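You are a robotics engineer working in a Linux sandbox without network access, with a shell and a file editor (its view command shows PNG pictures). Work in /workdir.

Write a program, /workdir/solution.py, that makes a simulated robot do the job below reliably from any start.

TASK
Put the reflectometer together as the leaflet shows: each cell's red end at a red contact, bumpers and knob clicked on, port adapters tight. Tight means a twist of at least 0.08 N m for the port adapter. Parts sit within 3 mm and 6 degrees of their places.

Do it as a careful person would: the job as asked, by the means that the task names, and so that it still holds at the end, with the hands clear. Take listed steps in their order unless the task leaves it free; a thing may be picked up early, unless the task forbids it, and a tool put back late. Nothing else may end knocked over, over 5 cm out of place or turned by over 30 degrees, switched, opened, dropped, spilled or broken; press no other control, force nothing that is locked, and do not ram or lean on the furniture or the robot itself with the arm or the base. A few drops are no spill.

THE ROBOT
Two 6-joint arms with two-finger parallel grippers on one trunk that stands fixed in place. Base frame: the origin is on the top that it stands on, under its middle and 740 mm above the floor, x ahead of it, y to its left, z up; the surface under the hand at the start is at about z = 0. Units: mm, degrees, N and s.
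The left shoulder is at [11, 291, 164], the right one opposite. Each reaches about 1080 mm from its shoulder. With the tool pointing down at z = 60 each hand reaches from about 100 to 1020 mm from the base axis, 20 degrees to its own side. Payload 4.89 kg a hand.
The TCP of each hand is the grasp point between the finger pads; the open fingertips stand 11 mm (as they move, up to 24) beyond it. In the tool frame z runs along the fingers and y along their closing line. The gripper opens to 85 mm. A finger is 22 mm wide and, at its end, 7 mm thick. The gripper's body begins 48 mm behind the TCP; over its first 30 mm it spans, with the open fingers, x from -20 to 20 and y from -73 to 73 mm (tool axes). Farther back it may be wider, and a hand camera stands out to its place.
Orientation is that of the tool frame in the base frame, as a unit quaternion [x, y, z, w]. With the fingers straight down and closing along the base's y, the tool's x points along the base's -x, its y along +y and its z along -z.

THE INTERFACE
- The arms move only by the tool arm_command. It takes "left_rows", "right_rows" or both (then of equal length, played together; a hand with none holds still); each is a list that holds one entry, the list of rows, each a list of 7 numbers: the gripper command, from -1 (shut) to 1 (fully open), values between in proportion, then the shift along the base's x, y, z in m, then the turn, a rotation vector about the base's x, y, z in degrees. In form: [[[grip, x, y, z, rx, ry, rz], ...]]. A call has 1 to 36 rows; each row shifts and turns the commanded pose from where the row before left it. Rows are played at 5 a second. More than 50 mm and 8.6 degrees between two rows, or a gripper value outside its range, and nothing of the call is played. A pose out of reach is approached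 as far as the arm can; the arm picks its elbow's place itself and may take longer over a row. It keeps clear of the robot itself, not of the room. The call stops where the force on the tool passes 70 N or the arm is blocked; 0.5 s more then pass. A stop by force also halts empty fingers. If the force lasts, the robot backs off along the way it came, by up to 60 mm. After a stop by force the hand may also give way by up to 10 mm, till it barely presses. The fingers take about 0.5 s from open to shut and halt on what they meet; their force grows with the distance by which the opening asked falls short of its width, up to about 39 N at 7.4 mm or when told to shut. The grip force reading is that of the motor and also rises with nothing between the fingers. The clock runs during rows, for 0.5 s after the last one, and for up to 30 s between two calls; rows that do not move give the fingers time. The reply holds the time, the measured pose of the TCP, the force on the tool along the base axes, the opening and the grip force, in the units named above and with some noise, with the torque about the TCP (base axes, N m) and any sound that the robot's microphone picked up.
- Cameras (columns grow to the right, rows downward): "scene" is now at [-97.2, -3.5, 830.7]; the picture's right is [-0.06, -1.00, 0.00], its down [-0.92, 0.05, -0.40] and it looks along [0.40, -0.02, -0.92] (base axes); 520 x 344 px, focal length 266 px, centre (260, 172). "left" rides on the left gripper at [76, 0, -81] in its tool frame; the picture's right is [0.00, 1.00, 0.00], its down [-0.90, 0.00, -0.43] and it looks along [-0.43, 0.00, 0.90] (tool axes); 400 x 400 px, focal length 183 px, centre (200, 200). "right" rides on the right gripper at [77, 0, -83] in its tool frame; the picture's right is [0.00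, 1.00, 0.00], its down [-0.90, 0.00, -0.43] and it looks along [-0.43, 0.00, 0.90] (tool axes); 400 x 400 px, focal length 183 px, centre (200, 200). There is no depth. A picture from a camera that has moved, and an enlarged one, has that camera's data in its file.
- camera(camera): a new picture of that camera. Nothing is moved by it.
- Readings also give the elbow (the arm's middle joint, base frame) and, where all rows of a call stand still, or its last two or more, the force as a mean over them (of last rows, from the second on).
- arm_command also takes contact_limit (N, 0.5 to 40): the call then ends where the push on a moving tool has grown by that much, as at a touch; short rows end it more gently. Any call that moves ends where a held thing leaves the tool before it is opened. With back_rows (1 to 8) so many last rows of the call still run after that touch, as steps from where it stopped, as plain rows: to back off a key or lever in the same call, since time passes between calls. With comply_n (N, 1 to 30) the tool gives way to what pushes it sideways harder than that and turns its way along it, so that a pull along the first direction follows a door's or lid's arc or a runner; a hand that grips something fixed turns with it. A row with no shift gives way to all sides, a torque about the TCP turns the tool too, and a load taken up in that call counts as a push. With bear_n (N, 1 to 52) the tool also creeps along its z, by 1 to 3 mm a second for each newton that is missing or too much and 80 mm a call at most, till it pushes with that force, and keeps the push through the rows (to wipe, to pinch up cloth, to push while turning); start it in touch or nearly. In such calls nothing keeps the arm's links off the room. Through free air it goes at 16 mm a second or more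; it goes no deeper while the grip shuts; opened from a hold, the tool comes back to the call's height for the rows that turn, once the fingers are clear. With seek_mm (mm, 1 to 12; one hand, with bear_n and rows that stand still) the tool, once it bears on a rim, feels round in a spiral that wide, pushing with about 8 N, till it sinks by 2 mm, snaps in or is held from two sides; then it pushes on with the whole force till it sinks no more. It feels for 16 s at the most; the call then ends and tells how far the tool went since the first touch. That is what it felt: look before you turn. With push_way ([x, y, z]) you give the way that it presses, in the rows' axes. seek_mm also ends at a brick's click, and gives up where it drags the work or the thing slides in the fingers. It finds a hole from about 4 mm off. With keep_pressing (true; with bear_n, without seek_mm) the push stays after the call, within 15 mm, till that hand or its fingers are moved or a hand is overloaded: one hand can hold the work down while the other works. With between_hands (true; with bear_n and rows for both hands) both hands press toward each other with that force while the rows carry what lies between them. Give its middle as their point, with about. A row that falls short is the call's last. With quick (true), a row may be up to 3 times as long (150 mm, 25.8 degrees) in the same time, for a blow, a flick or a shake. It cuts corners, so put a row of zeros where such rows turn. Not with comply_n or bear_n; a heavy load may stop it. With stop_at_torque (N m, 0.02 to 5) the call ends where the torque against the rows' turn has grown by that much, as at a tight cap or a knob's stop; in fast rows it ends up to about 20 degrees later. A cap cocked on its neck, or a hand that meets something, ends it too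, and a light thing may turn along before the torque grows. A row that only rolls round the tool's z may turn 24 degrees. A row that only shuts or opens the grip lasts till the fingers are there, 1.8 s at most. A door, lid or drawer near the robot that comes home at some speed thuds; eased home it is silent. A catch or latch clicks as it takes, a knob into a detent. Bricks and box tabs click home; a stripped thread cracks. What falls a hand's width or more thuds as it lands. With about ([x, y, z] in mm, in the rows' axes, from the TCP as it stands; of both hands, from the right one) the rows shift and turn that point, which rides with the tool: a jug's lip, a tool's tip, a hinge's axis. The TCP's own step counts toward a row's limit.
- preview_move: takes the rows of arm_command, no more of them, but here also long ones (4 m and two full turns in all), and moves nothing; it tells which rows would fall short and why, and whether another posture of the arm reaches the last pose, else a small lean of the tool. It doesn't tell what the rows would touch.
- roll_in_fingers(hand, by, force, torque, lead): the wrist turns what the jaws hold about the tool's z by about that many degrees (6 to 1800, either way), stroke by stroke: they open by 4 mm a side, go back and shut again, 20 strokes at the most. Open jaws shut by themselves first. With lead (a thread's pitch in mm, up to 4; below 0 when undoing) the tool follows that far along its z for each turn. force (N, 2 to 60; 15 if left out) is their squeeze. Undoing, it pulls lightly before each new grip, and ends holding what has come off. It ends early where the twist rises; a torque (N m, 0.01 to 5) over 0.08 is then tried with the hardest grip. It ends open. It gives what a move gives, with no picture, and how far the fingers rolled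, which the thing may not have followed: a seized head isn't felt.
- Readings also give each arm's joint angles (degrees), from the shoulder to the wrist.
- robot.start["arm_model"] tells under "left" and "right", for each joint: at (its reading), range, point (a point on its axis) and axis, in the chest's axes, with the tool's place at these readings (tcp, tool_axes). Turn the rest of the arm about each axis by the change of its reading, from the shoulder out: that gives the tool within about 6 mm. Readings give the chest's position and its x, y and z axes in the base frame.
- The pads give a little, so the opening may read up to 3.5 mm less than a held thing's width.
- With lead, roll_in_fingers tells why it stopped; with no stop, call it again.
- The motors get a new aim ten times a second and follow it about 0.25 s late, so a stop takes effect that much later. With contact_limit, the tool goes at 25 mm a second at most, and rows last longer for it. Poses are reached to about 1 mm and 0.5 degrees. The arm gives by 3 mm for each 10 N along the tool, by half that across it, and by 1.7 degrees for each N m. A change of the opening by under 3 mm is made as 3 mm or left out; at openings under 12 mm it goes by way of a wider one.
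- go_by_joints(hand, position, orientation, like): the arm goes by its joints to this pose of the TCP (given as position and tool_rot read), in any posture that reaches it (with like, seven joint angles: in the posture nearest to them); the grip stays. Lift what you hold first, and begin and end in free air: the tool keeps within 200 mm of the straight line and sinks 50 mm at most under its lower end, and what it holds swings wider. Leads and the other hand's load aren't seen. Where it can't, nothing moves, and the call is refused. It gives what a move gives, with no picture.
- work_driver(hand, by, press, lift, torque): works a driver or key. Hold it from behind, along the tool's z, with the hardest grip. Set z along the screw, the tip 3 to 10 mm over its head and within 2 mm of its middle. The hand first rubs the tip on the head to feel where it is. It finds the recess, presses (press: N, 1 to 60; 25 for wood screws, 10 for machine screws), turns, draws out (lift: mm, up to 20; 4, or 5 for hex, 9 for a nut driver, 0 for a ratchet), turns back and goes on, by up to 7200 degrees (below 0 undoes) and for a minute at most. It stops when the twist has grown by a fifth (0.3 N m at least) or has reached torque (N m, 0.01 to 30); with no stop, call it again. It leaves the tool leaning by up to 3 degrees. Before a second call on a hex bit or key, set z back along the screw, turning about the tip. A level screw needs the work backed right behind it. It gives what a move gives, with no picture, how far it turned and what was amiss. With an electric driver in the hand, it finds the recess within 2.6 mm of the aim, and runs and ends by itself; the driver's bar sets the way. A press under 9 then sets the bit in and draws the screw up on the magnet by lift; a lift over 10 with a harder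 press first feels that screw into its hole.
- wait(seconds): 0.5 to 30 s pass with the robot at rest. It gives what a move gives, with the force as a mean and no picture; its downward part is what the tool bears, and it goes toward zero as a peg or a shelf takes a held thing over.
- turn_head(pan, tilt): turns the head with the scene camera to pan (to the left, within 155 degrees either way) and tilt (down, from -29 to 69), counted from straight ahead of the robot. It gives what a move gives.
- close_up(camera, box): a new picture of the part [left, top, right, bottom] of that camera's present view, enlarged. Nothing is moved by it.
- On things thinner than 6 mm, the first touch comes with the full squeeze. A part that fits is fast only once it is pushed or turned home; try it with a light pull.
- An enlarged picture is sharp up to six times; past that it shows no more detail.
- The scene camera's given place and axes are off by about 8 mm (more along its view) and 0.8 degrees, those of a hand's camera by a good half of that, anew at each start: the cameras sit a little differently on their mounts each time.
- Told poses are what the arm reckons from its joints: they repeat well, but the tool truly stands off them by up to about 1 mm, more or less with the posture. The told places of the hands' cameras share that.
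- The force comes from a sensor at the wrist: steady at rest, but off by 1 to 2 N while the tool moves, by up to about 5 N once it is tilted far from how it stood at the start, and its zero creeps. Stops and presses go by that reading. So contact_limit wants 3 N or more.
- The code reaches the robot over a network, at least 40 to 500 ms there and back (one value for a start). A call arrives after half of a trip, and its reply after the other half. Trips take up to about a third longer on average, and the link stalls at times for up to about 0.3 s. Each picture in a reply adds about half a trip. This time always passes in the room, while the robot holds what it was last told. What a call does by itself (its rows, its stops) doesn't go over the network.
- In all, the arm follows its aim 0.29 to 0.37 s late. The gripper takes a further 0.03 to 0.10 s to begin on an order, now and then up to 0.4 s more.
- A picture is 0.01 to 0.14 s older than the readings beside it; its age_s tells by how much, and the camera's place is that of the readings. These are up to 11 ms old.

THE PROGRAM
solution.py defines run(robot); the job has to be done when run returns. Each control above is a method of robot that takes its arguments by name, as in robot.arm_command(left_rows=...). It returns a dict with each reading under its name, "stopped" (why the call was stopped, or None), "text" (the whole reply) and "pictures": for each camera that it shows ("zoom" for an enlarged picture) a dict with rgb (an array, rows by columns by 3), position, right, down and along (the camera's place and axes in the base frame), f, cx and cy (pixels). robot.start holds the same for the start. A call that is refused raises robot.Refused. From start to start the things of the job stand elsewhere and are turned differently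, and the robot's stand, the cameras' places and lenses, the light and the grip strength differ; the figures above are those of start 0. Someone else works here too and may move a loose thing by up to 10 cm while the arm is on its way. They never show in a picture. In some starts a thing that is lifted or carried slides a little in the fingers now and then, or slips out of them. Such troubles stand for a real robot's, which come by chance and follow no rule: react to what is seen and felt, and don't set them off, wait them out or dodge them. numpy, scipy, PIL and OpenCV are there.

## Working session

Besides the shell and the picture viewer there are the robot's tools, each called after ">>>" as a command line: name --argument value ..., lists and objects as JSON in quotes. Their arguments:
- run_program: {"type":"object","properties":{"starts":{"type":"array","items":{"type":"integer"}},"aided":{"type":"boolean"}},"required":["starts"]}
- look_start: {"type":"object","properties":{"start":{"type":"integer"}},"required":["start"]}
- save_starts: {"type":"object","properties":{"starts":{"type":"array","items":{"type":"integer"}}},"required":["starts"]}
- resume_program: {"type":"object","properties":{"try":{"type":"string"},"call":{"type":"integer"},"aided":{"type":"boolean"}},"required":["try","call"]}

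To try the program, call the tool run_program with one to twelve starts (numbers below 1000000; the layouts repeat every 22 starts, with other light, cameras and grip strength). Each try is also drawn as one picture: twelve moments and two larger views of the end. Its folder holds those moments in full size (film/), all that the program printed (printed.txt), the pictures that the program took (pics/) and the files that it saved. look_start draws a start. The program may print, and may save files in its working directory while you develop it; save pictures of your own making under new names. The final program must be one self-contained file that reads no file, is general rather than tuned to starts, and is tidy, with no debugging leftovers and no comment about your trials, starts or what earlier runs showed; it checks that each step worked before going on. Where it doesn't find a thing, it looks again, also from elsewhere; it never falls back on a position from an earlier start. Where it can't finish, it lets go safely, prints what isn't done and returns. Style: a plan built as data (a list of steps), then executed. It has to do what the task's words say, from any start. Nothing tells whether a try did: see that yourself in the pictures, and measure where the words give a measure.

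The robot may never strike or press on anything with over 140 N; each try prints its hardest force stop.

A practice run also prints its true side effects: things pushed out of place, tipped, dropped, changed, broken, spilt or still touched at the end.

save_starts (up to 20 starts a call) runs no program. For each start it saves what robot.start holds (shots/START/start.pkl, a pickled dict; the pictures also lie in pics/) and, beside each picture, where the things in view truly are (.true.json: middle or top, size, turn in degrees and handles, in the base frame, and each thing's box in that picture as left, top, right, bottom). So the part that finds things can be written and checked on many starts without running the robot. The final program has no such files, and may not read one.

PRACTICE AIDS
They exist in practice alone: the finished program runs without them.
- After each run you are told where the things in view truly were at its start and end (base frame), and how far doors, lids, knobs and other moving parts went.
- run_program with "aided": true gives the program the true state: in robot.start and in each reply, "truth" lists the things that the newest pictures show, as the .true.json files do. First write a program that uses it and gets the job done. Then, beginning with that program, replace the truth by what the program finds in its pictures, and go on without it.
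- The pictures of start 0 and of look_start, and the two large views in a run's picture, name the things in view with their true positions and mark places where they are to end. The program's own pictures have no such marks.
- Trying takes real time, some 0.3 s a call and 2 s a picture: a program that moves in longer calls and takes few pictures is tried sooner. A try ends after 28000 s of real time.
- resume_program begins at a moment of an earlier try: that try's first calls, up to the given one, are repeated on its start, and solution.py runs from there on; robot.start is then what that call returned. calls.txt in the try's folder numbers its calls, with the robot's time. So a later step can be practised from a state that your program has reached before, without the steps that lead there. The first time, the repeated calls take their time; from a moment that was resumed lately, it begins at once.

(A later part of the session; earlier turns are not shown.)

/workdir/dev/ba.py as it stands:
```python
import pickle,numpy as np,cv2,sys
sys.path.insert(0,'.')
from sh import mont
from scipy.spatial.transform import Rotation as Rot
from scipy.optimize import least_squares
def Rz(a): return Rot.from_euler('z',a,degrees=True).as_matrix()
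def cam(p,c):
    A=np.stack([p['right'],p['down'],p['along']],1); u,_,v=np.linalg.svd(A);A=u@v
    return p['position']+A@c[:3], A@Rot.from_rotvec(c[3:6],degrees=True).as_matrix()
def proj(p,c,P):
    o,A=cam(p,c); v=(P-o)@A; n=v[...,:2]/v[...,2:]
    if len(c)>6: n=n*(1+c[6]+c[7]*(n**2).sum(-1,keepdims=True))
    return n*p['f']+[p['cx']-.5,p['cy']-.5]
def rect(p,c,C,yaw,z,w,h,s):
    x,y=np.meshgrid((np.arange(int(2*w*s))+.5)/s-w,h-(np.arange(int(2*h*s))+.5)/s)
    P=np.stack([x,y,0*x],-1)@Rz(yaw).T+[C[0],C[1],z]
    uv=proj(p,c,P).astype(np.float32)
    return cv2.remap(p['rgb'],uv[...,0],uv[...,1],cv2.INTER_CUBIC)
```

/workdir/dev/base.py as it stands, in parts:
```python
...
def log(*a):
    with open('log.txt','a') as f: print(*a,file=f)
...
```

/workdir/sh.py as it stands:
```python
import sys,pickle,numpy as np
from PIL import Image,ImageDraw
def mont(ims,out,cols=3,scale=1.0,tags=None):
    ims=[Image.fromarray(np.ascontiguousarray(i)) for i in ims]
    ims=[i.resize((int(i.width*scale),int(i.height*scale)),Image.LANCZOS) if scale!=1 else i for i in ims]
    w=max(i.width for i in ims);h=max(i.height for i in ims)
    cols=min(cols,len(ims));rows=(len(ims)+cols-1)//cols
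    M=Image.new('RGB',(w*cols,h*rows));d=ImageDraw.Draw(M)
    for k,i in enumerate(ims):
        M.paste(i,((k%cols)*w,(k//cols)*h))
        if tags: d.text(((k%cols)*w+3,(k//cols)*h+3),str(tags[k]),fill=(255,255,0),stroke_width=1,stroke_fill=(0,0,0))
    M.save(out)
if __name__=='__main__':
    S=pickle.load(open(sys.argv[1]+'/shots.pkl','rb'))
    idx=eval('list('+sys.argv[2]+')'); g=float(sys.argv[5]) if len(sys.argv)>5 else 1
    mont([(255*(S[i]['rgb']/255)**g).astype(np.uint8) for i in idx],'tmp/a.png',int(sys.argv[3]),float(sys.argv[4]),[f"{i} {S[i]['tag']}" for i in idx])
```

View /workdir/tmp/a.png

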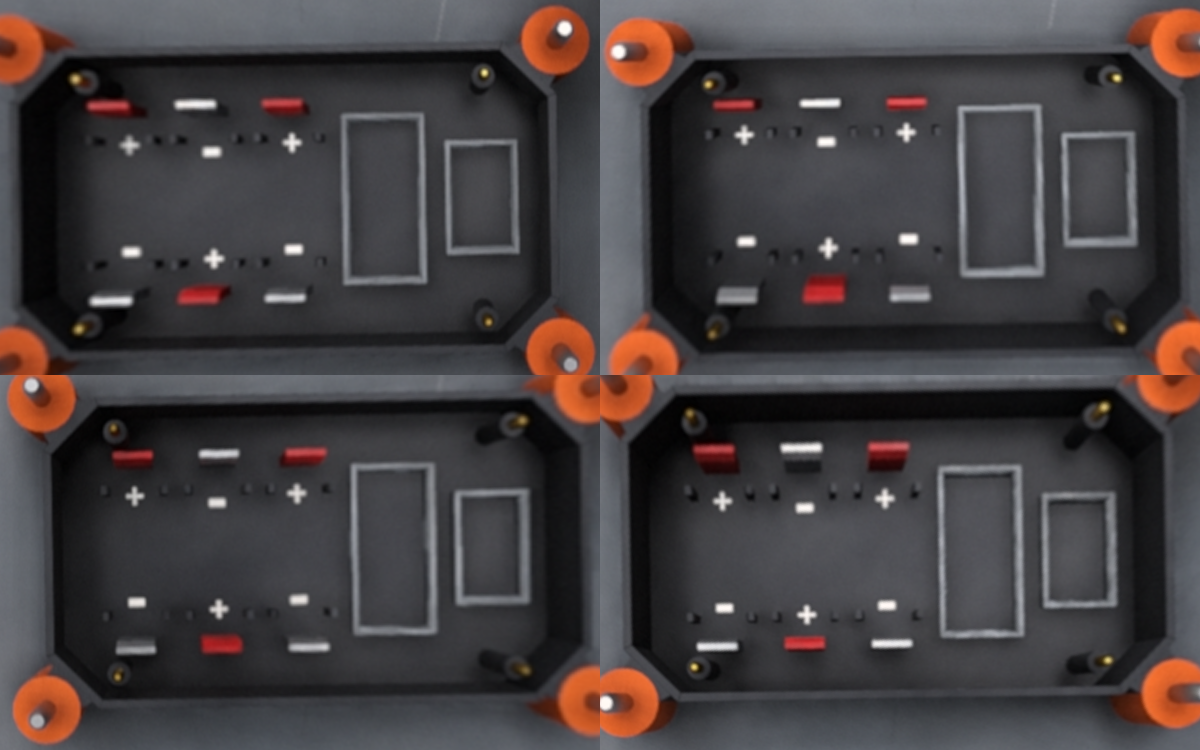

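```bash
cd /workdir; cat > tmp/t.py <<'E'
exec(open('dev/ba.py').read())
np.set_printoptions(precision=2,suppress=True,linewidth=200)
S=pickle.load(open('runs/005_start0/shots.pkl','rb'));S4=pickle.load(open('runs/004_start0/shots.pkl','rb'))
M=np.array([[-67,22,3],[-34,-23,3],[-1,22,3],[-67,-21,3],[-34,21,3],[-1,-21,3.]]+[[sx*98,sy*56,44] for sx in(-1,1) for sy in(-1,1)])
W=M@Rz(165).T+[202,43,0]
def obs(shots,cs,W,rad):
    O=[]
    for p in shots:
        c=cs[p['hand']]
        g=p['rgb'].min(2).astype(float)
        for j,P in enumerate(W):
            uv=proj(p,c,P); s=p['f']/((P-p['position'])@p['along']); r=int(rad*s)
            if min(uv)<r+1 or max(uv)>398-r: continue
            x0,y0=int(uv[0])-r,int(uv[1])-r; w=g[y0:y0+2*r+1,x0:x0+2*r+1]
            lo=np.median(w);hi=w.max()
            if hi<150: continue
            th=lo+(.3 if j<6 else .75)*(hi-lo)
            n,l,st,ce=cv2.connectedComponentsWithStats((w>th).astype(np.uint8))
            k=1+np.argmin(np.linalg.norm(ce[1:]-r,axis=1)-.0*st[1:,4])
            if st[k,0]==0 or st[k,1]==0 or st[k,0]+st[k,2]>2*r or st[k,1]+st[k,3]>2*r: continue
            ww=np.clip(w-th,0,.4*(hi-lo))*(l==k); yy,xx=np.mgrid[:2*r+1,:2*r+1]
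            O.append((p,j,np.array([x0+(ww*xx).sum()/ww.sum(),y0+(ww*yy).sum()/ww.sum()]),s))
    return O
sh=[p for p in S+S4 if p['tag'].startswith('shell')]
cs={'right':np.zeros(8),'left':np.zeros(8)}
for it,rad in enumerate((10,6,6)):
    O=obs(sh,cs,W,rad)
    def res(x):
        c={'right':x[:8],'left':x[8:16]};P=x[16:].reshape(-1,3)
        k=1e5 if it<2 else 1
        return np.concatenate([(proj(p,c[p['hand']],P[j])-uv)/s for p,j,uv,s in O]+[x[:3]*.01,x[8:11]*.01,x[6:8]*k,x[14:16]*1e5])
    r=least_squares(res,np.r_[cs['right'],cs['left'],W.ravel()],loss='soft_l1',f_scale=.2)
    x=r.x;cs={'right':x[:8],'left':x[8:16]};W=x[16:].reshape(-1,3)
    e=r.fun[:2*len(O)].reshape(-1,2)
    print(len(O),np.median(np.abs(e)),cs,x[6:8]*1000)
    C=W[6:].mean(0);d=W[8]+W[9]-W[6]-W[7];yaw=np.degrees(np.arctan2(d[1],d[0]));print(C,yaw);print(((W-[C[0],C[1],0])@Rz(yaw)).T)
    if it==1:
        pickle.dump((cs,C,yaw),open('tmp/cal0.pkl','wb'))
        print([ (p['tag'],np.round(e[[o[0] is p for o in O]].mean(0),2).tolist()) for p in sh if p['tag']=='shell'])
E
python3 tmp/t.py
```

```text
199 0.08865245780014869 {'right': array([-2.91, -0.97,  3.77,  0.2 , -0.5 ,  0.52,  0.  , -0.  ]), 'left': array([ 5.34, -2.42, -9.44, -0.33, -0.57,  0.42,  0.  , -0.  ])} [ 0. -0.]
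[201.37  43.29  42.72] 164.23840134197633
[[-66.35 -33.89  -2.42 -66.27 -33.98  -2.31 -98.21 -98.03  98.52  97.73]
 [ 22.51 -22.49  22.52 -19.38  19.41 -19.35 -55.86  55.86 -56.15  56.15]
 [  2.79   2.82   3.07   2.76   2.86   3.06  43.    43.64  41.    43.24]]
229 0.09307150412792975 {'right': array([-2.75, -1.11,  3.83,  0.18, -0.55,  0.57,  0.  ,  0.  ]), 'left': array([  4.42,   0.75, -10.39,   0.32,  -0.38,   0.37,   0.  ,  -0.  ])} [0. 0.]
[201.49  43.3   42.81] 164.16957078226855
[[-66.25 -33.76  -2.32 -66.14 -33.87  -2.19 -98.07 -98.01  98.46  97.62]
 [ 22.55 -22.48  22.59 -19.37  19.44 -19.32 -55.9   55.9  -56.02  56.02]
 [  2.65   2.67   2.78   2.63   2.74   2.83  42.95  43.49  41.31  43.51]]
[('shell', [-0.24, -0.05]), ('shell', [-0.11, -0.03]), ('shell', [-0.07, 0.17]), ('shell', [0.01, 0.49]), ('shell', [-0.15, -0.0]), ('shell', [0.06, -0.06]), ('shell', [0.12, -0.01]), ('shell', [0.13, -0.17]), ('shell', [-1.0, 0.7]), ('shell', [-0.03, -0.65]), ('shell', [1.63, -0.11]), ('shell', [0.01, 0.08]), ('shell', [0.05, -0.05]), ('shell', [0.02, -0.16]), ('shell', [0.0, 0.15]), ('shell', [-0.1, 0.0]), ('shell', [0.13, 0.06]), ('shell', [-0.17, 0.08]), ('shell', [0.01, -0.04])]
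230 0.09462035953413916 {'right': array([-2.75, -0.87,  3.11,  0.24, -0.55,  0.56,  0.  ,  0.  ]), 'left': array([  3.3 ,   1.1 , -10.67,   0.39,  -0.15,   0.37,   0.  ,  -0.  ])} [3.24 2.6 ]
[201.55  43.28  42.92] 164.18421469563765
[[-66.16 -33.7   -2.26 -66.07 -33.81  -2.14 -97.98 -97.88  98.27  97.58]
 [ 22.55 -22.47  22.59 -19.35  19.44 -19.31 -55.87  55.87 -55.96  55.96]
 [  2.71   2.75   2.83   2.68   2.81   2.91  43.01  43.57  41.52  43.59]]
```

```bash
cd /workdir; cat > tmp/t.py <<'E'
exec(open('dev/ba.py').read())
S=pickle.load(open('runs/005_start0/shots.pkl','rb'))
cs,C,yaw=pickle.load(open('tmp/cal0.pkl','rb'))
def grid(im,w,h,s):
    im=im.copy();o=im.copy()
    for x in range(-(w//10)*10,w+1,10):
        cv2.line(o,(int((x+w)*s),0),(int((x+w)*s),9999),(255,255,255),1); cv2.putText(im,str(x),(int((x+w)*s)-10,10),0,.35,(255,255,0))
    for y in range(-(h//10)*10,h+1,10):
        cv2.line(o,(0,int((h-y)*s)),(9999,int((h-y)*s)),(255,255,255),1); cv2.putText(im,str(y),(0,int((h-y)*s)+3),0,.35,(255,255,0))
    return (im*.8+o*.2).astype(np.uint8)
z=np.zeros(6)
ims=[grid(rect(S[47],z,[158,265],175,18,120,75,3.3),120,75,3.3),grid(rect(S[53],z,[158,265],175,18,120,75,3.3),120,75,3.3),
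grid(rect(S[59],z,[436,309],-73,18,90,56,4.4),90,56,4.4),grid(rect(S[65],z,[436,309],-73,18,90,56,4.4),90,56,4.4)]
mont(ims,'tmp/a.png',2)
g=lambda a:(255*(a/255)**.6).astype(np.uint8)
ims=[grid(g(rect(S[i],cs['right'],C,yaw,zz,120,75,3.3)),120,75,3.3) for i,zz in ((7,3),(19,25))]
mont(ims,'tmp/b.png',2)
E
python3 tmp/t.py
```

```text
(no output)
```

View /workdir/tmp/a.png

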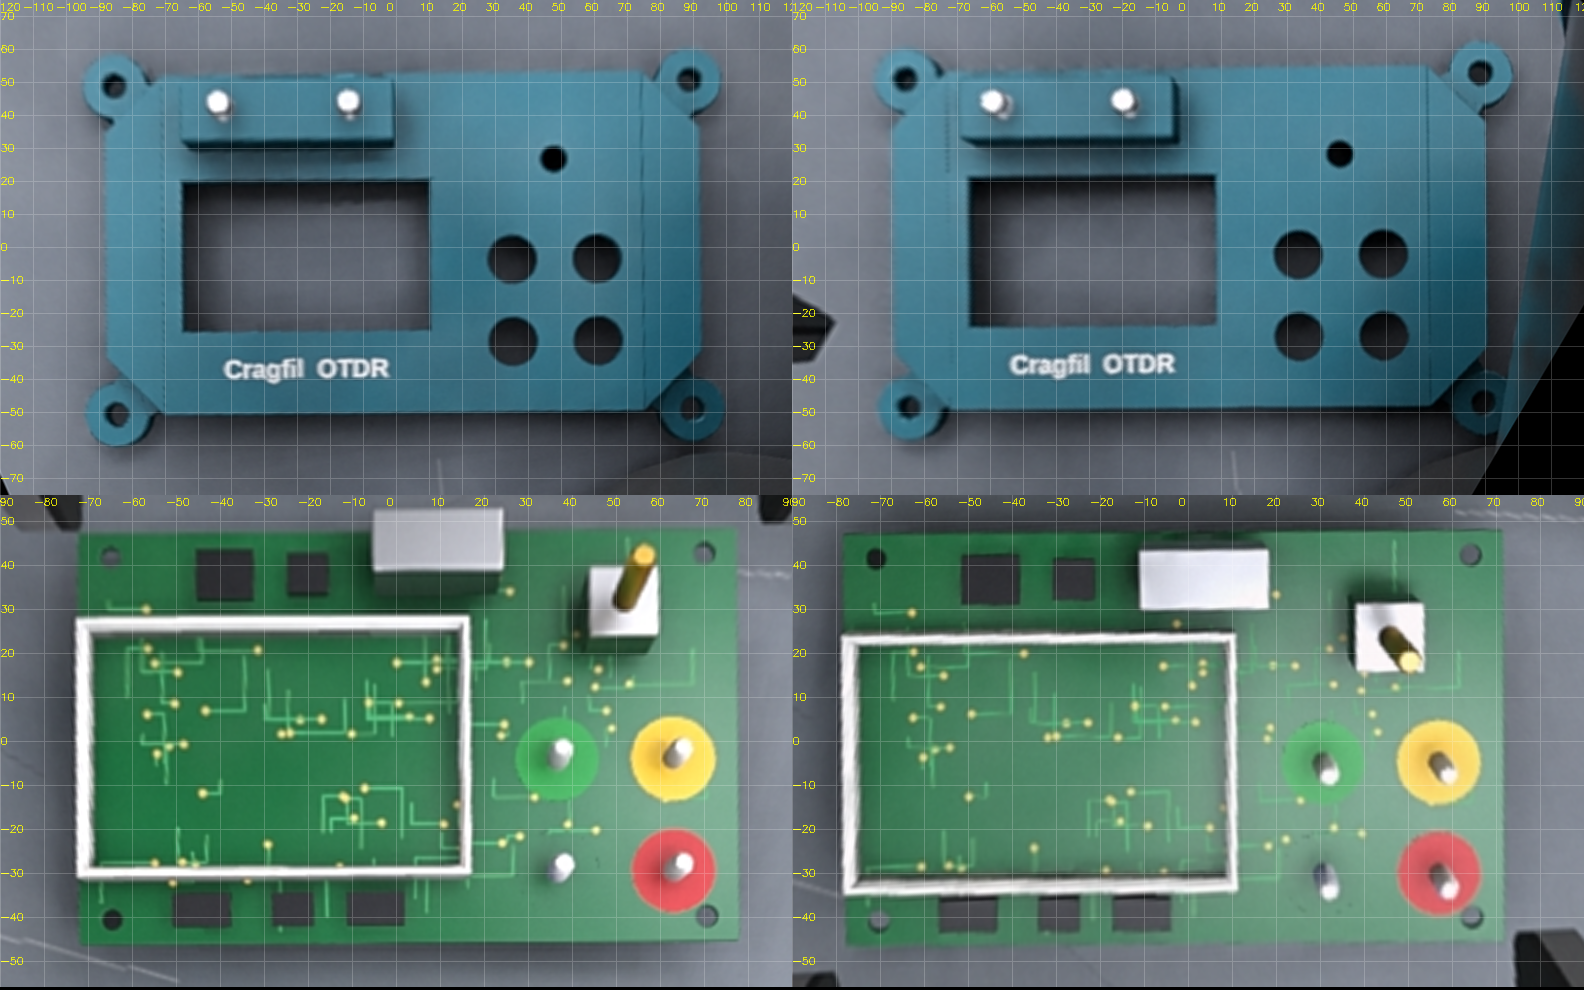

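View /workdir/tmp/b.png

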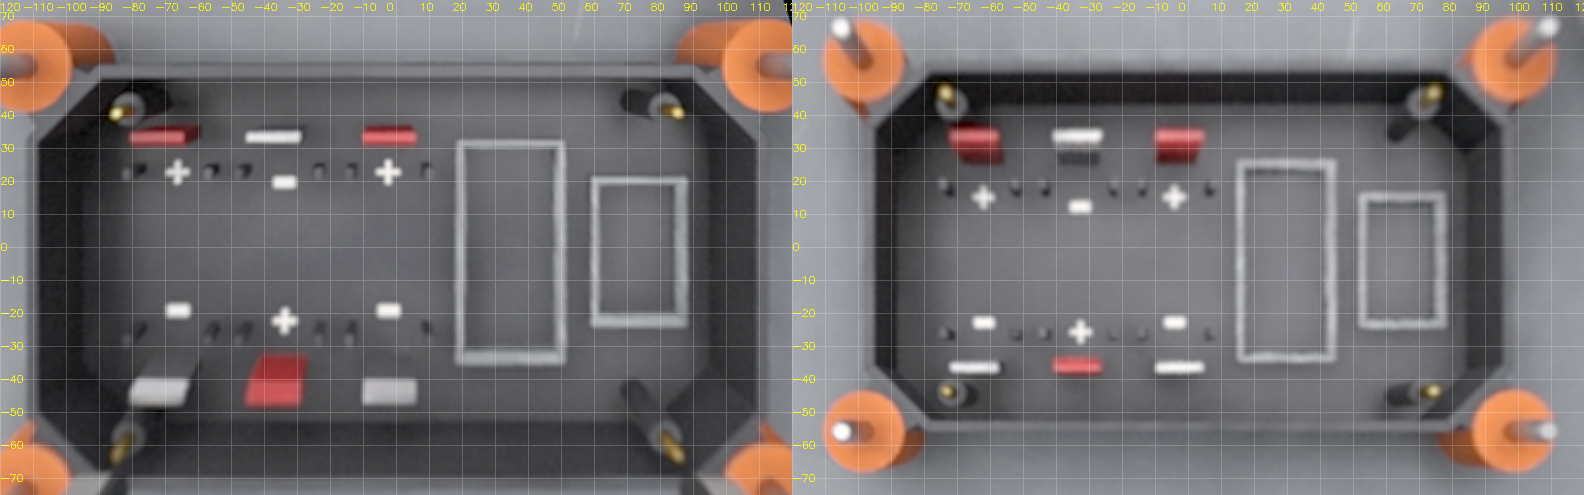

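```bash
cd /workdir; mkdir -p src; cat > src/10_geometry.py <<'E'
# --------------------------------------------------------------------------- poses

UP = np.array([0.0, 0.0, 1.0])


def spin(vector):
    return Rotation.from_rotvec(vector, degrees=True).as_matrix()


def spin_of(matrix):
    return Rotation.from_matrix(matrix[:3, :3]).as_rotvec(degrees=True)


def frame(rotation=None, position=(0, 0, 0)):
    pose = np.eye(4)
    pose[:3, 3] = position
    if rotation is not None:
        pose[:3, :3] = rotation[:3, :3]
    return pose


def at(x=0.0, y=0.0, z=0.0, yaw=0.0):
    c, s = math.cos(math.radians(yaw)), math.sin(math.radians(yaw))
    return np.array([[c, -s, 0, x], [s, c, 0, y], [0, 0, 1, z], [0, 0, 0, 1.0]])


def inv(pose):
    return frame(pose[:3, :3].T, -pose[:3, :3].T @ pose[:3, 3])


def carry(pose, points):
    return np.asarray(points, float) @ pose[:3, :3].T + pose[:3, 3]


def unit(vectors):
    return vectors / (norm(vectors, axis=-1, keepdims=True) + 1e-12)


def wrap(angle, period=360.0):
    return (angle + period / 2) % period - period / 2


def yaw_of(pose):
    return math.degrees(math.atan2(-pose[0, 1], pose[1, 1]))


def tilt_of(pose):
    return math.degrees(math.acos(np.clip(pose[2, 2], -1, 1)))


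def nudged(pose, step):
    """The pose shifted by step[:3] and turned in place by step[3:], both in base axes."""
    return frame(spin(step[3:]) @ pose[:3, :3], pose[:3, 3] + step[:3])


# --------------------------------------------------------------------------- solids

PAINT = {
    "table": (122, 127, 136), "hole": (55, 57, 62), "black": (58, 58, 62), "finger": (25, 25, 25),
    "white": (232, 230, 230), "steel": (205, 205, 210), "grey": (155, 158, 164), "glass": (55, 62, 75),
    "tray": (215, 212, 205), "orange": (240, 112, 45), "red": (205, 48, 52), "yellow": (250, 205, 60),
    "green": (50, 160, 72), "blue": (45, 75, 200), "gold": (225, 175, 70), "teal": (50, 122, 146),
    "board": (42, 118, 66),
}


class Solid:
    """A convex piece of a part: its bounding planes, and points and tangents along its edges."""

    def __init__(self, planes, points, tangents, paint, drum=None):
        self.planes, self.points, self.tangents = np.array(planes, float), points, tangents
        self.paint, self.drum = paint, drum
        self.middle = (points.max(0) + points.min(0)) / 2
        self.radius = norm(points.max(0) - points.min(0)) / 2 + 0.5

    def edges(self, eye):
        """Edge points and tangents, with the outline that a drum's side has from the eye."""
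        if self.drum is None or self.drum[3] - self.drum[2] < 2.5:
            return self.points, self.tangents
        x, y, z0, z1, r0, r1 = self.drum
        count = int(min((z1 - z0) / 2.1 + 1, 14))
        share = np.tile((np.arange(count) + 0.5) / count, 2)
        reach = (r0 + (r1 - r0) * (eye[2] - z0) / (z1 - z0)) / (math.hypot(eye[0] - x, eye[1] - y) + 1e-6)
        angle = math.atan2(eye[1] - y, eye[0] - x) + np.repeat([1, -1], count) * math.acos(np.clip(reach, -1, 1))
        out = np.c_[np.cos(angle), np.sin(angle), 0 * angle]
        side = out * (r1 - r0) + UP * (z1 - z0)
        points = [x, y, z0] + out * r0 + side * share[:, None]
        return np.vstack([self.points, points]), np.vstack([self.tangents, unit(side)])


def prism(corners, z0, z1, paint):
    """An upright prism over a convex, anticlockwise polygon."""
    planes, points, tangents = [[0, 0, 1, z1], [0, 0, -1, -z0]], [], []
    for a, b in zip(corners, corners[1:] + corners[:1]):
        out = unit(np.array([b[1] - a[1], a[0] - b[0]], float))
        planes.append([*out, 0, out @ a])
        lines = [((*a, z1), (*b, z1)), ((*a, z0), (*b, z0)), ((*a, z0), (*a, z1))]
        for start, end in np.array(lines[:3 if z1 - z0 > 0.5 else 1], float):
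            count = int(min(norm(end - start) / 2.9 + 1, 14))
            points.append(start + np.outer((np.arange(count) + 0.7) / (count + 0.4), end - start))
            tangents.append(np.tile(unit(end - start), (count, 1)))
    return Solid(planes, np.vstack(points), np.vstack(tangents), paint)


def box(x, y, long, wide, z0, z1, paint):
    corners = [(x + i * long / 2, y + j * wide / 2) for i, j in ((1, 1), (-1, 1), (-1, -1), (1, -1))]
    return prism(corners, z0, z1, paint)


def drum(x, y, radius, z0, z1, paint, top=None):
    """An upright cylinder, or a cone's stump where the top has a radius of its own."""
    top = radius if top is None else top
    slope = (radius - top) / (z1 - z0)
    planes = [[0, 0, 1, z1], [0, 0, -1, -z0]]
    for angle in np.linspace(0, 2 * np.pi, 24, endpoint=False):
        c, s = math.cos(angle), math.sin(angle)
        planes.append(np.array([c, s, slope, c * x + s * y + radius + slope * z0]) / math.hypot(1, slope))
    angle = np.linspace(0, 2 * np.pi, int(8.1 + 2.3 * radius), endpoint=False)
    out = np.c_[np.cos(angle), np.sin(angle), 0 * angle]
    rims = [[x, y, z1] + out * top, [x, y, z0] + out * radius][:2 if z1 - z0 > 0.5 else 1]
    tangents = np.tile(np.cross(UP, out), (len(rims), 1))
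    return Solid(planes, np.vstack(rims), tangents, paint, (x, y, z0, z1, radius, top))


def fence(x, y, long, wide, thick, z0, z1, paint):
    """Four walls round a rectangle of the given inner size."""
    return ([box(x + s * (long + thick) / 2, y, thick, wide + 2 * thick, z0, z1, paint) for s in (1, -1)]
            + [box(x, y + s * (wide + thick) / 2, long, thick, z0, z1, paint) for s in (1, -1)])


def octagon(x, y, cut):
    half = [(x, y - cut), (x - cut, y), (cut - x, y), (-x, y - cut)]
    return half + [(-a, -b) for a, b in half]


def corners_of(x, y):
    return [(x, y), (-x, -y), (-x, y), (x, -y)]


def cast(bodies, eye, rays):
    """For unit rays from the eye into (solids, pose) bodies: depth, shaded colour and body hit."""
    depth, owner = np.full(len(rays), 1e6), np.full(len(rays), -1)
    colour = np.tile(np.array(PAINT["table"], float), (len(rays), 1))
    for index, (solids, pose) in enumerate(bodies):
        origin, ways = carry(inv(pose), eye), rays @ pose[:3, :3]
        for solid in solids:
            to = solid.middle - origin
            near = np.flatnonzero(to @ to - (ways @ to) ** 2 < solid.radius ** 2)
            if not len(near):
                continue
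            rate = ways[near] @ solid.planes[:, :3].T + 1e-12
            reach = (solid.planes[:, 3] - solid.planes[:, :3] @ origin) / rate
            entering = np.where(rate < 0, reach, -np.inf)
            face, enter = entering.argmax(1), entering.max(1)
            hit = (enter < np.where(rate > 0, reach, np.inf).min(1)) & (enter > 0) & (enter < depth[near])
            light = 0.45 + 0.55 * np.clip(solid.planes[face[hit], :3] @ pose[2, :3], 0, 1) ** 2
            depth[near[hit]], owner[near[hit]] = enter[hit], index
            colour[near[hit]] = np.outer(light, PAINT[solid.paint])
    return depth, colour, owner

E
cat > src/30_vision.py <<'E'
# --------------------------------------------------------------------------- fitting models to pictures

def features(rgb):
    """Brightness and two colour opponents, scaled so that shading counts for less than hue."""
    r, g, b = np.moveaxis(np.asarray(rgb, np.float32), -1, 0)
    level = np.maximum(np.maximum(r, g), b) + 25
    return np.stack([0.5 * np.log(level), (r - g) / level, ((r + g) / 2 - b) / level], -1)


class View:
    """A picture with its camera's pose, corrected by the error of the camera's mount."""

    def __init__(self, picture, mount, gain=1.0):
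        left, _, right = np.linalg.svd(np.column_stack([picture[k] for k in ("right", "down", "along")]))
        self.told = frame(left @ right, picture["position"])
        self.focal, self.centre = picture["f"], np.array([picture["cx"], picture["cy"]]) - 0.5
        self.rgb = np.asarray(picture["rgb"], np.float32) * np.float32(gain)
        self.size = np.array(self.rgb.shape[1::-1])
        self.traits = features(cv2.GaussianBlur(self.rgb, (0, 0), 0.8))
        self.fingers = []
        self.set_mount(mount)

    def set_mount(self, mount):
        self.pose = self.told @ mount
        self.eye = self.pose[:3, 3]

    def project(self, points):
        local = (np.asarray(points, float) - self.eye) @ self.pose[:3, :3]
        return local[..., :2] / np.maximum(local[..., 2:], 1.0) * self.focal + self.centre

    def scale(self, points):
        """Pixels for each mm at these points."""
        return self.focal / np.maximum((np.asarray(points, float) - self.eye) @ self.pose[:3, 2], 1.0)

    def rays(self, pixels):
        flat = (np.asarray(pixels, float) - self.centre) / self.focal
        return unit(np.concatenate([flat, np.ones_like(flat[..., :1])], -1)) @ self.pose[:3, :3].T

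    def on_plane(self, pixels, z):
        rays = self.rays(pixels)
        return self.eye + rays * ((z - self.eye[2]) / np.minimum(rays[..., 2:], -1e-3))

    def inside(self, pixels, margin=0):
        return np.all((pixels >= margin) & (pixels <= self.size - 1 - margin), -1)


def sample(image, pixels):
    return cv2.remap(image, np.asarray(pixels, np.float32), None, cv2.INTER_LINEAR,
                     borderMode=cv2.BORDER_REPLICATE)


class Outline:
    """The edges of a posed model that a view should show, each with the contrast to be expected."""

    def __init__(self, view, solids, pose, others):
        eye = carry(inv(pose), view.eye)
        points, tangents = (np.vstack(each) for each in zip(*(solid.edges(eye) for solid in solids)))
        world = carry(pose, points)
        pixels, scale = view.project(world), view.scale(world)
        along = view.project(world + tangents @ pose[:3, :3].T) - pixels
        normals = unit(along[:, ::-1] * [1, -1])
        index = np.flatnonzero(view.inside(pixels, 4) & (norm(along, axis=1) > 0.25 * scale))
        aside = normals[index] * np.maximum(0.4 * scale[index], 0.8)[:, None]
        rays = view.rays(np.vstack([pixels[index] + aside, pixels[index] - aside]))
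        depth, colour, owner = cast([(solids, pose), *others, *view.fingers], view.eye, rays)
        behind = depth.reshape(2, -1) - norm(world[index] - view.eye, axis=1)
        slack = 1.5 + 2.0 / scale[index]
        own = (owner.reshape(2, -1) == 0) & (abs(behind) < 2 * slack)
        free = own | (behind > -slack)
        sides = features(colour).reshape(2, -1, 3)
        contrast = sides[0] - sides[1]
        keep = own.any(0) & free.all(0) & (norm(contrast, axis=1) > 0.07)
        self.view, self.index = view, index[keep]
        self.points, self.normals, self.scale = points[self.index], normals[self.index], scale[self.index]
        self.strength = np.minimum(norm(contrast[keep], axis=1), 0.45)
        self.way = unit(contrast[keep]).astype(np.float32)

    def response(self, pixels, normals):
        """How much of the expected contrast shows at pixels (edges by trials by 2)."""
        traits = self.view.traits
        change = sample(traits, pixels + 1.5 * normals) - sample(traits, pixels - 1.5 * normals)
        wanted = np.einsum("etc,ec->et", change, self.way)
        stray = np.sqrt(np.maximum(np.einsum("etc,etc->et", change, change) - wanted ** 2, 0))
        return (wanted - 0.4 * stray) / self.strength[:, None]

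    def match(self, pose, reach):
        """The pixel at which each edge is found within reach (mm), and whether it is."""
        pixels = self.view.project(carry(pose, self.points))
        span = np.maximum(reach * self.scale, 1.5)
        steps = np.arange(-math.ceil(2 * span.max()) - 3, math.ceil(2 * span.max()) + 4) / 2
        normals = self.normals[:, None]
        line = pixels[:, None] + steps[:, None] * normals
        response = self.response(line, normals)
        peak = (response >= np.roll(response, 1, 1)) & (response >= np.roll(response, -1, 1))
        away = abs(steps) / span[:, None]
        merit = np.where(peak & (away <= 1), np.minimum(response, 0.8) * (1 - 0.4 * away), 0)
        best, rows = merit.argmax(1), np.arange(len(pixels))
        found = (merit[rows, best] > 0) & (response[rows, best] > np.maximum(0.2, 0.025 / self.strength))
        slope = norm(sample(self.view.rgb, line + normals) - sample(self.view.rgb, line - normals), axis=-1)
        slope = slope * (abs(steps - steps[best][:, None]) <= 1.5)
        weight = np.maximum(slope - 0.6 * slope.max(1, keepdims=True), 0) + 1e-9
        return pixels + self.normals * (weight @ steps / weight.sum(1))[:, None], found


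def sweep(outline, pose, reach, swing, floor=0.15):
    """The pose within reach (mm) and swing (degrees of yaw) at which most of the edges show."""
    if len(outline.points) < 8:
        return pose
    view, size = outline.view, max(norm(outline.points[:, :2], axis=1).max(), 1)
    step = max(1.6 / np.median(outline.scale), reach / 16)
    shifts = np.arange(-int(reach / step), int(reach / step) + 1) * step
    shifts = np.array([(x, y, 0) for x in shifts for y in shifts if math.hypot(x, y) <= reach + step / 2])
    turn = math.degrees(1.3 * step / size)
    best, most = pose, -np.inf
    for yaw in np.arange(-int(swing / turn), int(swing / turn) + 1) * turn:
        world = carry(nudged(pose, [0, 0, 0, 0, 0, yaw]), outline.points)
        response = outline.response(view.project(world[:, None] + shifts), outline.normals[:, None])
        merit = outline.strength @ np.clip(response, -floor, 0.7)
        if merit.max() > most:
            best, most = nudged(pose, [*shifts[merit.argmax()], 0, 0, yaw]), merit.max()
    return best


def edge_equations(outline, pose, targets):
    """Distances (mm) from model edges to found ones, and their slopes by part pose and by mount."""
    view = outline.view
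    world = carry(pose, outline.points)
    local = carry(inv(view.pose), world)
    misses = np.sum((targets - view.project(world)) * outline.normals, 1) / outline.scale
    slope = np.c_[outline.normals, -np.sum(outline.normals * local[:, :2], 1) / local[:, 2]]
    in_base = slope @ view.pose[:3, :3].T
    return misses, np.c_[in_base, np.radians(np.cross(world - pose[:3, 3], in_base)),
                         -slope, -np.radians(np.cross(local, slope))]


Fit = namedtuple("Fit", "pose support edges mount")
FLAT = (20, 20, 0, 0, 0, 20)


def fit(views, solids, pose, others=(), freedom=FLAT, reach=0.0, swing=0.0, mount_freedom=(0,) * 6):
    """Fits a model to its edges in the views.

    The freedoms say how far (mm, degrees) the part's pose and the camera's mount may be off.
    The support is the share of the expected edges that show where the fitted model has them.
    """
    spread = np.array([*freedom, *mount_freedom], float)
    mount, moved = inv(views[0].told) @ views[0].pose, np.zeros(12)
    if reach:
        pose = sweep(Outline(views[0], solids, pose, others), pose, reach, swing)
    support, edges = 0.0, 0
    for searches in ((2.0, 1.2), (0.8, 0.6)):
        outlines = [o for o in (Outline(view, solids, pose, others) for view in views) if len(o.points)]
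        edges = sum(len(o.points) for o in outlines)
        if edges < 8:
            return Fit(pose, 0.0, edges, mount)
        strength = np.concatenate([o.strength for o in outlines])
        grain = np.concatenate([np.maximum(0.7 / o.scale, 0.25) for o in outlines])
        for search in searches:
            targets, found = zip(*(o.match(pose, search) for o in outlines))
            found = np.concatenate(found)
            for _ in range(4):
                parts = [edge_equations(o, pose, t) for o, t in zip(outlines, targets)]
                misses, slopes = (np.concatenate(each) for each in zip(*parts))
                limit = np.maximum(grain, 0.4 * search)
                weight = found * strength / (1 + (misses / limit) ** 2) ** 2 / grain ** 2
                slopes = slopes * spread
                step = np.linalg.solve(slopes.T @ (slopes * weight[:, None]) + np.eye(12),
                                       slopes.T @ (weight * misses) - moved)
                moved += step
                step *= spread
                pose = nudged(pose, step[:6])
                if any(mount_freedom):
                    mount = mount @ frame(spin(step[9:]), step[6:9])
                    for view in views:
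                        view.set_mount(mount)
        support = float(strength @ (found & (abs(misses) < 1.6 * grain)) / strength.sum())
    return Fit(pose, support, edges, mount)

E
cat > src/00_head.py <<'E'
"""Assembles the reflectometer as its leaflet shows."""

import math
from collections import namedtuple
from dataclasses import dataclass, field

import cv2
import numpy as np
from numpy.linalg import norm
from scipy.spatial.transform import Rotation

E
cat > dev/fitpar.py <<'E'
import sys,pickle,time
sys.path.insert(0,'.')
for f in ('00_head','10_geometry','30_vision'): exec(open(f'src/{f}.py').read())
from sh import mont
np.set_printoptions(precision=2,suppress=True,linewidth=200)
def draw(view,solids,pose,others=(),k=2,g=.8):
    im=cv2.resize((255*(np.clip(view.rgb,0,255)/255)**g).astype(np.uint8),None,fx=k,fy=k,interpolation=cv2.INTER_CUBIC)
    o=Outline(view,solids,pose,others)
    if len(o.points)==0: return im
    px=view.project(carry(pose,o.points)); t,f=o.match(pose,.6)
    ok=f&(norm(t-px,axis=1)<1.6*np.maximum(.7,.25*o.scale))
    for p,a in zip(px,ok): cv2.circle(im,tuple(np.round(((p+.5)*k-.5)*8).astype(int)),8,(0,255,0) if a else (255,0,255),-1,cv2.LINE_AA,3)
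    return im
def fitpar(make,par,views,pose,freedom,mf,its=4,fixed=(),pervw=True,search=1.5):
    par=dict(par);keys=[k for k in par if k not in fixed]
    for it in range(its):
        r=fit(views,make(par),pose,(),freedom,mount_freedom=mf);pose=r.pose
        rows=[];ms=[];ws=[]
        alt=[make({**par,k:par[k]+1e-4}) for k in keys];sol=make(par)
        for v in views:
            o=Outline(v,sol,pose,())
            if not len(o.points): continue
            t,f=o.match(pose,search if it<its/2 else .7);m,J=edge_equations(o,pose,t)
            eye=carry(inv(pose),v.eye);D=[]
            for a in alt:
                P=np.vstack([s.edges(eye)[0] for s in a]);d=(P[o.index]-o.points)/1e-4
                d[norm(d,axis=1)>5]=0
                D.append(np.sum(d@pose[:3,:3].T*J[:,:3],1))
            rows.append(np.c_[J,np.array(D).T]);ms.append(m);ws.append(f*o.strength*np.minimum(o.scale,4)**2)
        J=np.vstack(rows)*np.r_[freedom,mf,[1.5]*len(keys)];m=np.concatenate(ms);w0=np.concatenate(ws);x=np.zeros(J.shape[1])
        for lim in (1,.7,.5,.3,.3):
            w=w0/(1+((m-J@x)/lim)**2)**2
            H=J.T@(J*w[:,None])+np.eye(J.shape[1]);x=np.linalg.solve(H,J.T@(w*m))
        x=x*np.r_[freedom,mf,[1.5]*len(keys)];sd=np.sqrt(np.diag(np.linalg.inv(H)))[12:]*1.5
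        for k,d in zip(keys,x[12:]): par[k]+=d
        pose=nudged(pose,x[:6]);mount=r.mount@frame(spin(x[9:12]),x[6:9])
        if any(mf):
            for v in views: v.set_mount(mount)
    print('support',round(r.support,2),r.edges,'pose',pose[:3,3],round(yaw_of(pose),2),round(tilt_of(pose),2),'mount',mount[:3,3],spin_of(mount))
    print(', '.join(f'{k}={par[k]:.2f}'+('?' if s>.25 else '') for k,s in zip(keys,sd)))
    return par,pose,mount
E
cat > tmp/t.py <<'E'
exec(open('dev/fitpar.py').read())
from types import SimpleNamespace as NS
S=pickle.load(open('runs/005_start0/shots.pkl','rb'));S4=pickle.load(open('runs/004_start0/shots.pkl','rb'))
cs,C,yaw=pickle.load(open('tmp/cal0.pkl','rb'))
def shell(p):
    p=NS(**p)
    out,inn=octagon(p.ox,p.oy,p.cut),octagon(p.ix,p.iy,p.icut)
    s=[prism(inn,0,p.fl,'black')]
    s+=[prism([out[i-1],out[i],inn[i],inn[i-1]],0,p.wall,'black') for i in range(8)]
    for x,y in corners_of(p.px,p.py): s+=[drum(x,y,p.pr,0,p.ph,'orange'),drum(x,y,p.pinr,p.ph,p.pinh,'steel')]
    for x,y in corners_of(p.bx,p.by): s+=[drum(x,y,p.br,2,p.bh,'black'),drum(x,y,p.gr,p.bh,p.gh,'gold')]
    for x,g in ((p.c0,1),(p.c1,-1),(p.c2,1)):
        s+=[box(x,g*p.cy,p.cw,p.ct,2,p.ch,'red'),box(x,-g*p.cy,p.cw,p.ct,2,p.ch,'steel')]
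        s+=[box(x,g*p.ply,p.pl,p.pw,p.fl,p.fl+.1,'white'),box(x,g*p.ply,p.pw,p.pl,p.fl,p.fl+.1,'white'),box(x,-g*p.my,p.ml,p.mw,p.fl,p.fl+.1,'white')]
        s+=[box(x+a,b,p.kw,p.kl,2,p.kh,'black') for a,b in corners_of(p.kx,p.ky)]
    s+=fence(p.lx,p.ly,p.ll,p.lw,p.ft,2,p.fh,'grey')+fence(p.dx,p.dy,p.dl,p.dw,p.ft,2,p.fh,'grey')
    return s
par=dict(ox=98,oy=56,cut=18,ix=95,iy=53,icut=16.5,fl=2.8,wall=26,px=98,py=56,pr=12,ph=26,pinr=3,pinh=44,bx=72,by=43.5,br=4,bh=24,gr=1.6,gh=30,c0=-66.2,c1=-33.8,c2=-2.3,cy=35,cw=15,ct=3,ch=16,ply=22.5,pl=8,pw=2,my=19.4,ml=7,mw=3.6,kw=2,kl=3,kh=11,kx=11,ky=23,lx=34.5,ly=0,ll=28,lw=62,ft=2,fh=8,dx=72.5,dy=0,dl=24,dw=40)
M=frame(spin(cs['right'][3:6]),cs['right'][:3])
V=[View(p,M) for p in S[:24]+S4[:8]]
t=time.time();r=fit(V[:1],shell(par),at(C[0],C[1],0,yaw));print(time.time()-t,r.support,r.edges)
par,pose,M=fitpar(shell,par,V,at(C[0],C[1],0,yaw),FLAT,(5,5,5,.5,.5,.5),6,fixed=('pinh',))
ML=frame(spin(cs['left'][3:6]),cs['left'][:3]);VL=[View(p,ML) for p in S[44:47]]
r=fit(VL,shell(par),pose,mount_freedom=(5,5,5,.5,.5,.5));r=fit(VL,shell(par),r.pose,mount_freedom=(5,5,5,.5,.5,.5));print(r.support,r.pose[:3,3],yaw_of(r.pose),r.mount[:3,3],spin_of(r.mount))
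pickle.dump(dict(right=M,left=r.mount),open('tmp/mount0.pkl','wb'))
mont([draw(V[i],shell(par),pose) for i in (8,11)],'tmp/a.png',2)
E
time python3 tmp/t.py
```

```text
0.10260391235351562 0.6395580768585205 1510
support 0.75 32707 pose [201.52  43.17   0.  ] 164.23 0.0 mount [-2.93 -1.49  4.77] [ 0.2  -0.5   0.56]
ox=97.93, oy=56.00, cut=16.83, ix=94.93, iy=53.01, icut=17.29, fl=1.60, wall=25.04, px=97.88, py=55.94, pr=12.16, ph=25.34, pinr=3.32, bx=71.95, by=44.02, br=4.07, bh=22.00, gr=1.26, gh=29.42, c0=-66.03, c1=-33.85, c2=-2.09, cy=34.91, cw=13.99, ct=3.88, ch=15.18, ply=22.59, pl=7.11, pw=1.88, my=19.42, ml=6.62, mw=3.31, kw=3.02, kl=3.06, kh=10.32, kx=11.06, ky=23.96, lx=33.86, ly=0.04, ll=27.51, lw=61.55, ft=2.26, fh=6.57, dx=71.74, dy=0.04, dl=23.57, dw=39.65
0.7972108125686646 [203.07  43.21   0.  ] 164.15287261116535 [  3.68  -1.87 -11.16] [-0.29 -0.16  0.45]
real	0m33.312s
user	0m33.482s
sys	0m0.592s
```

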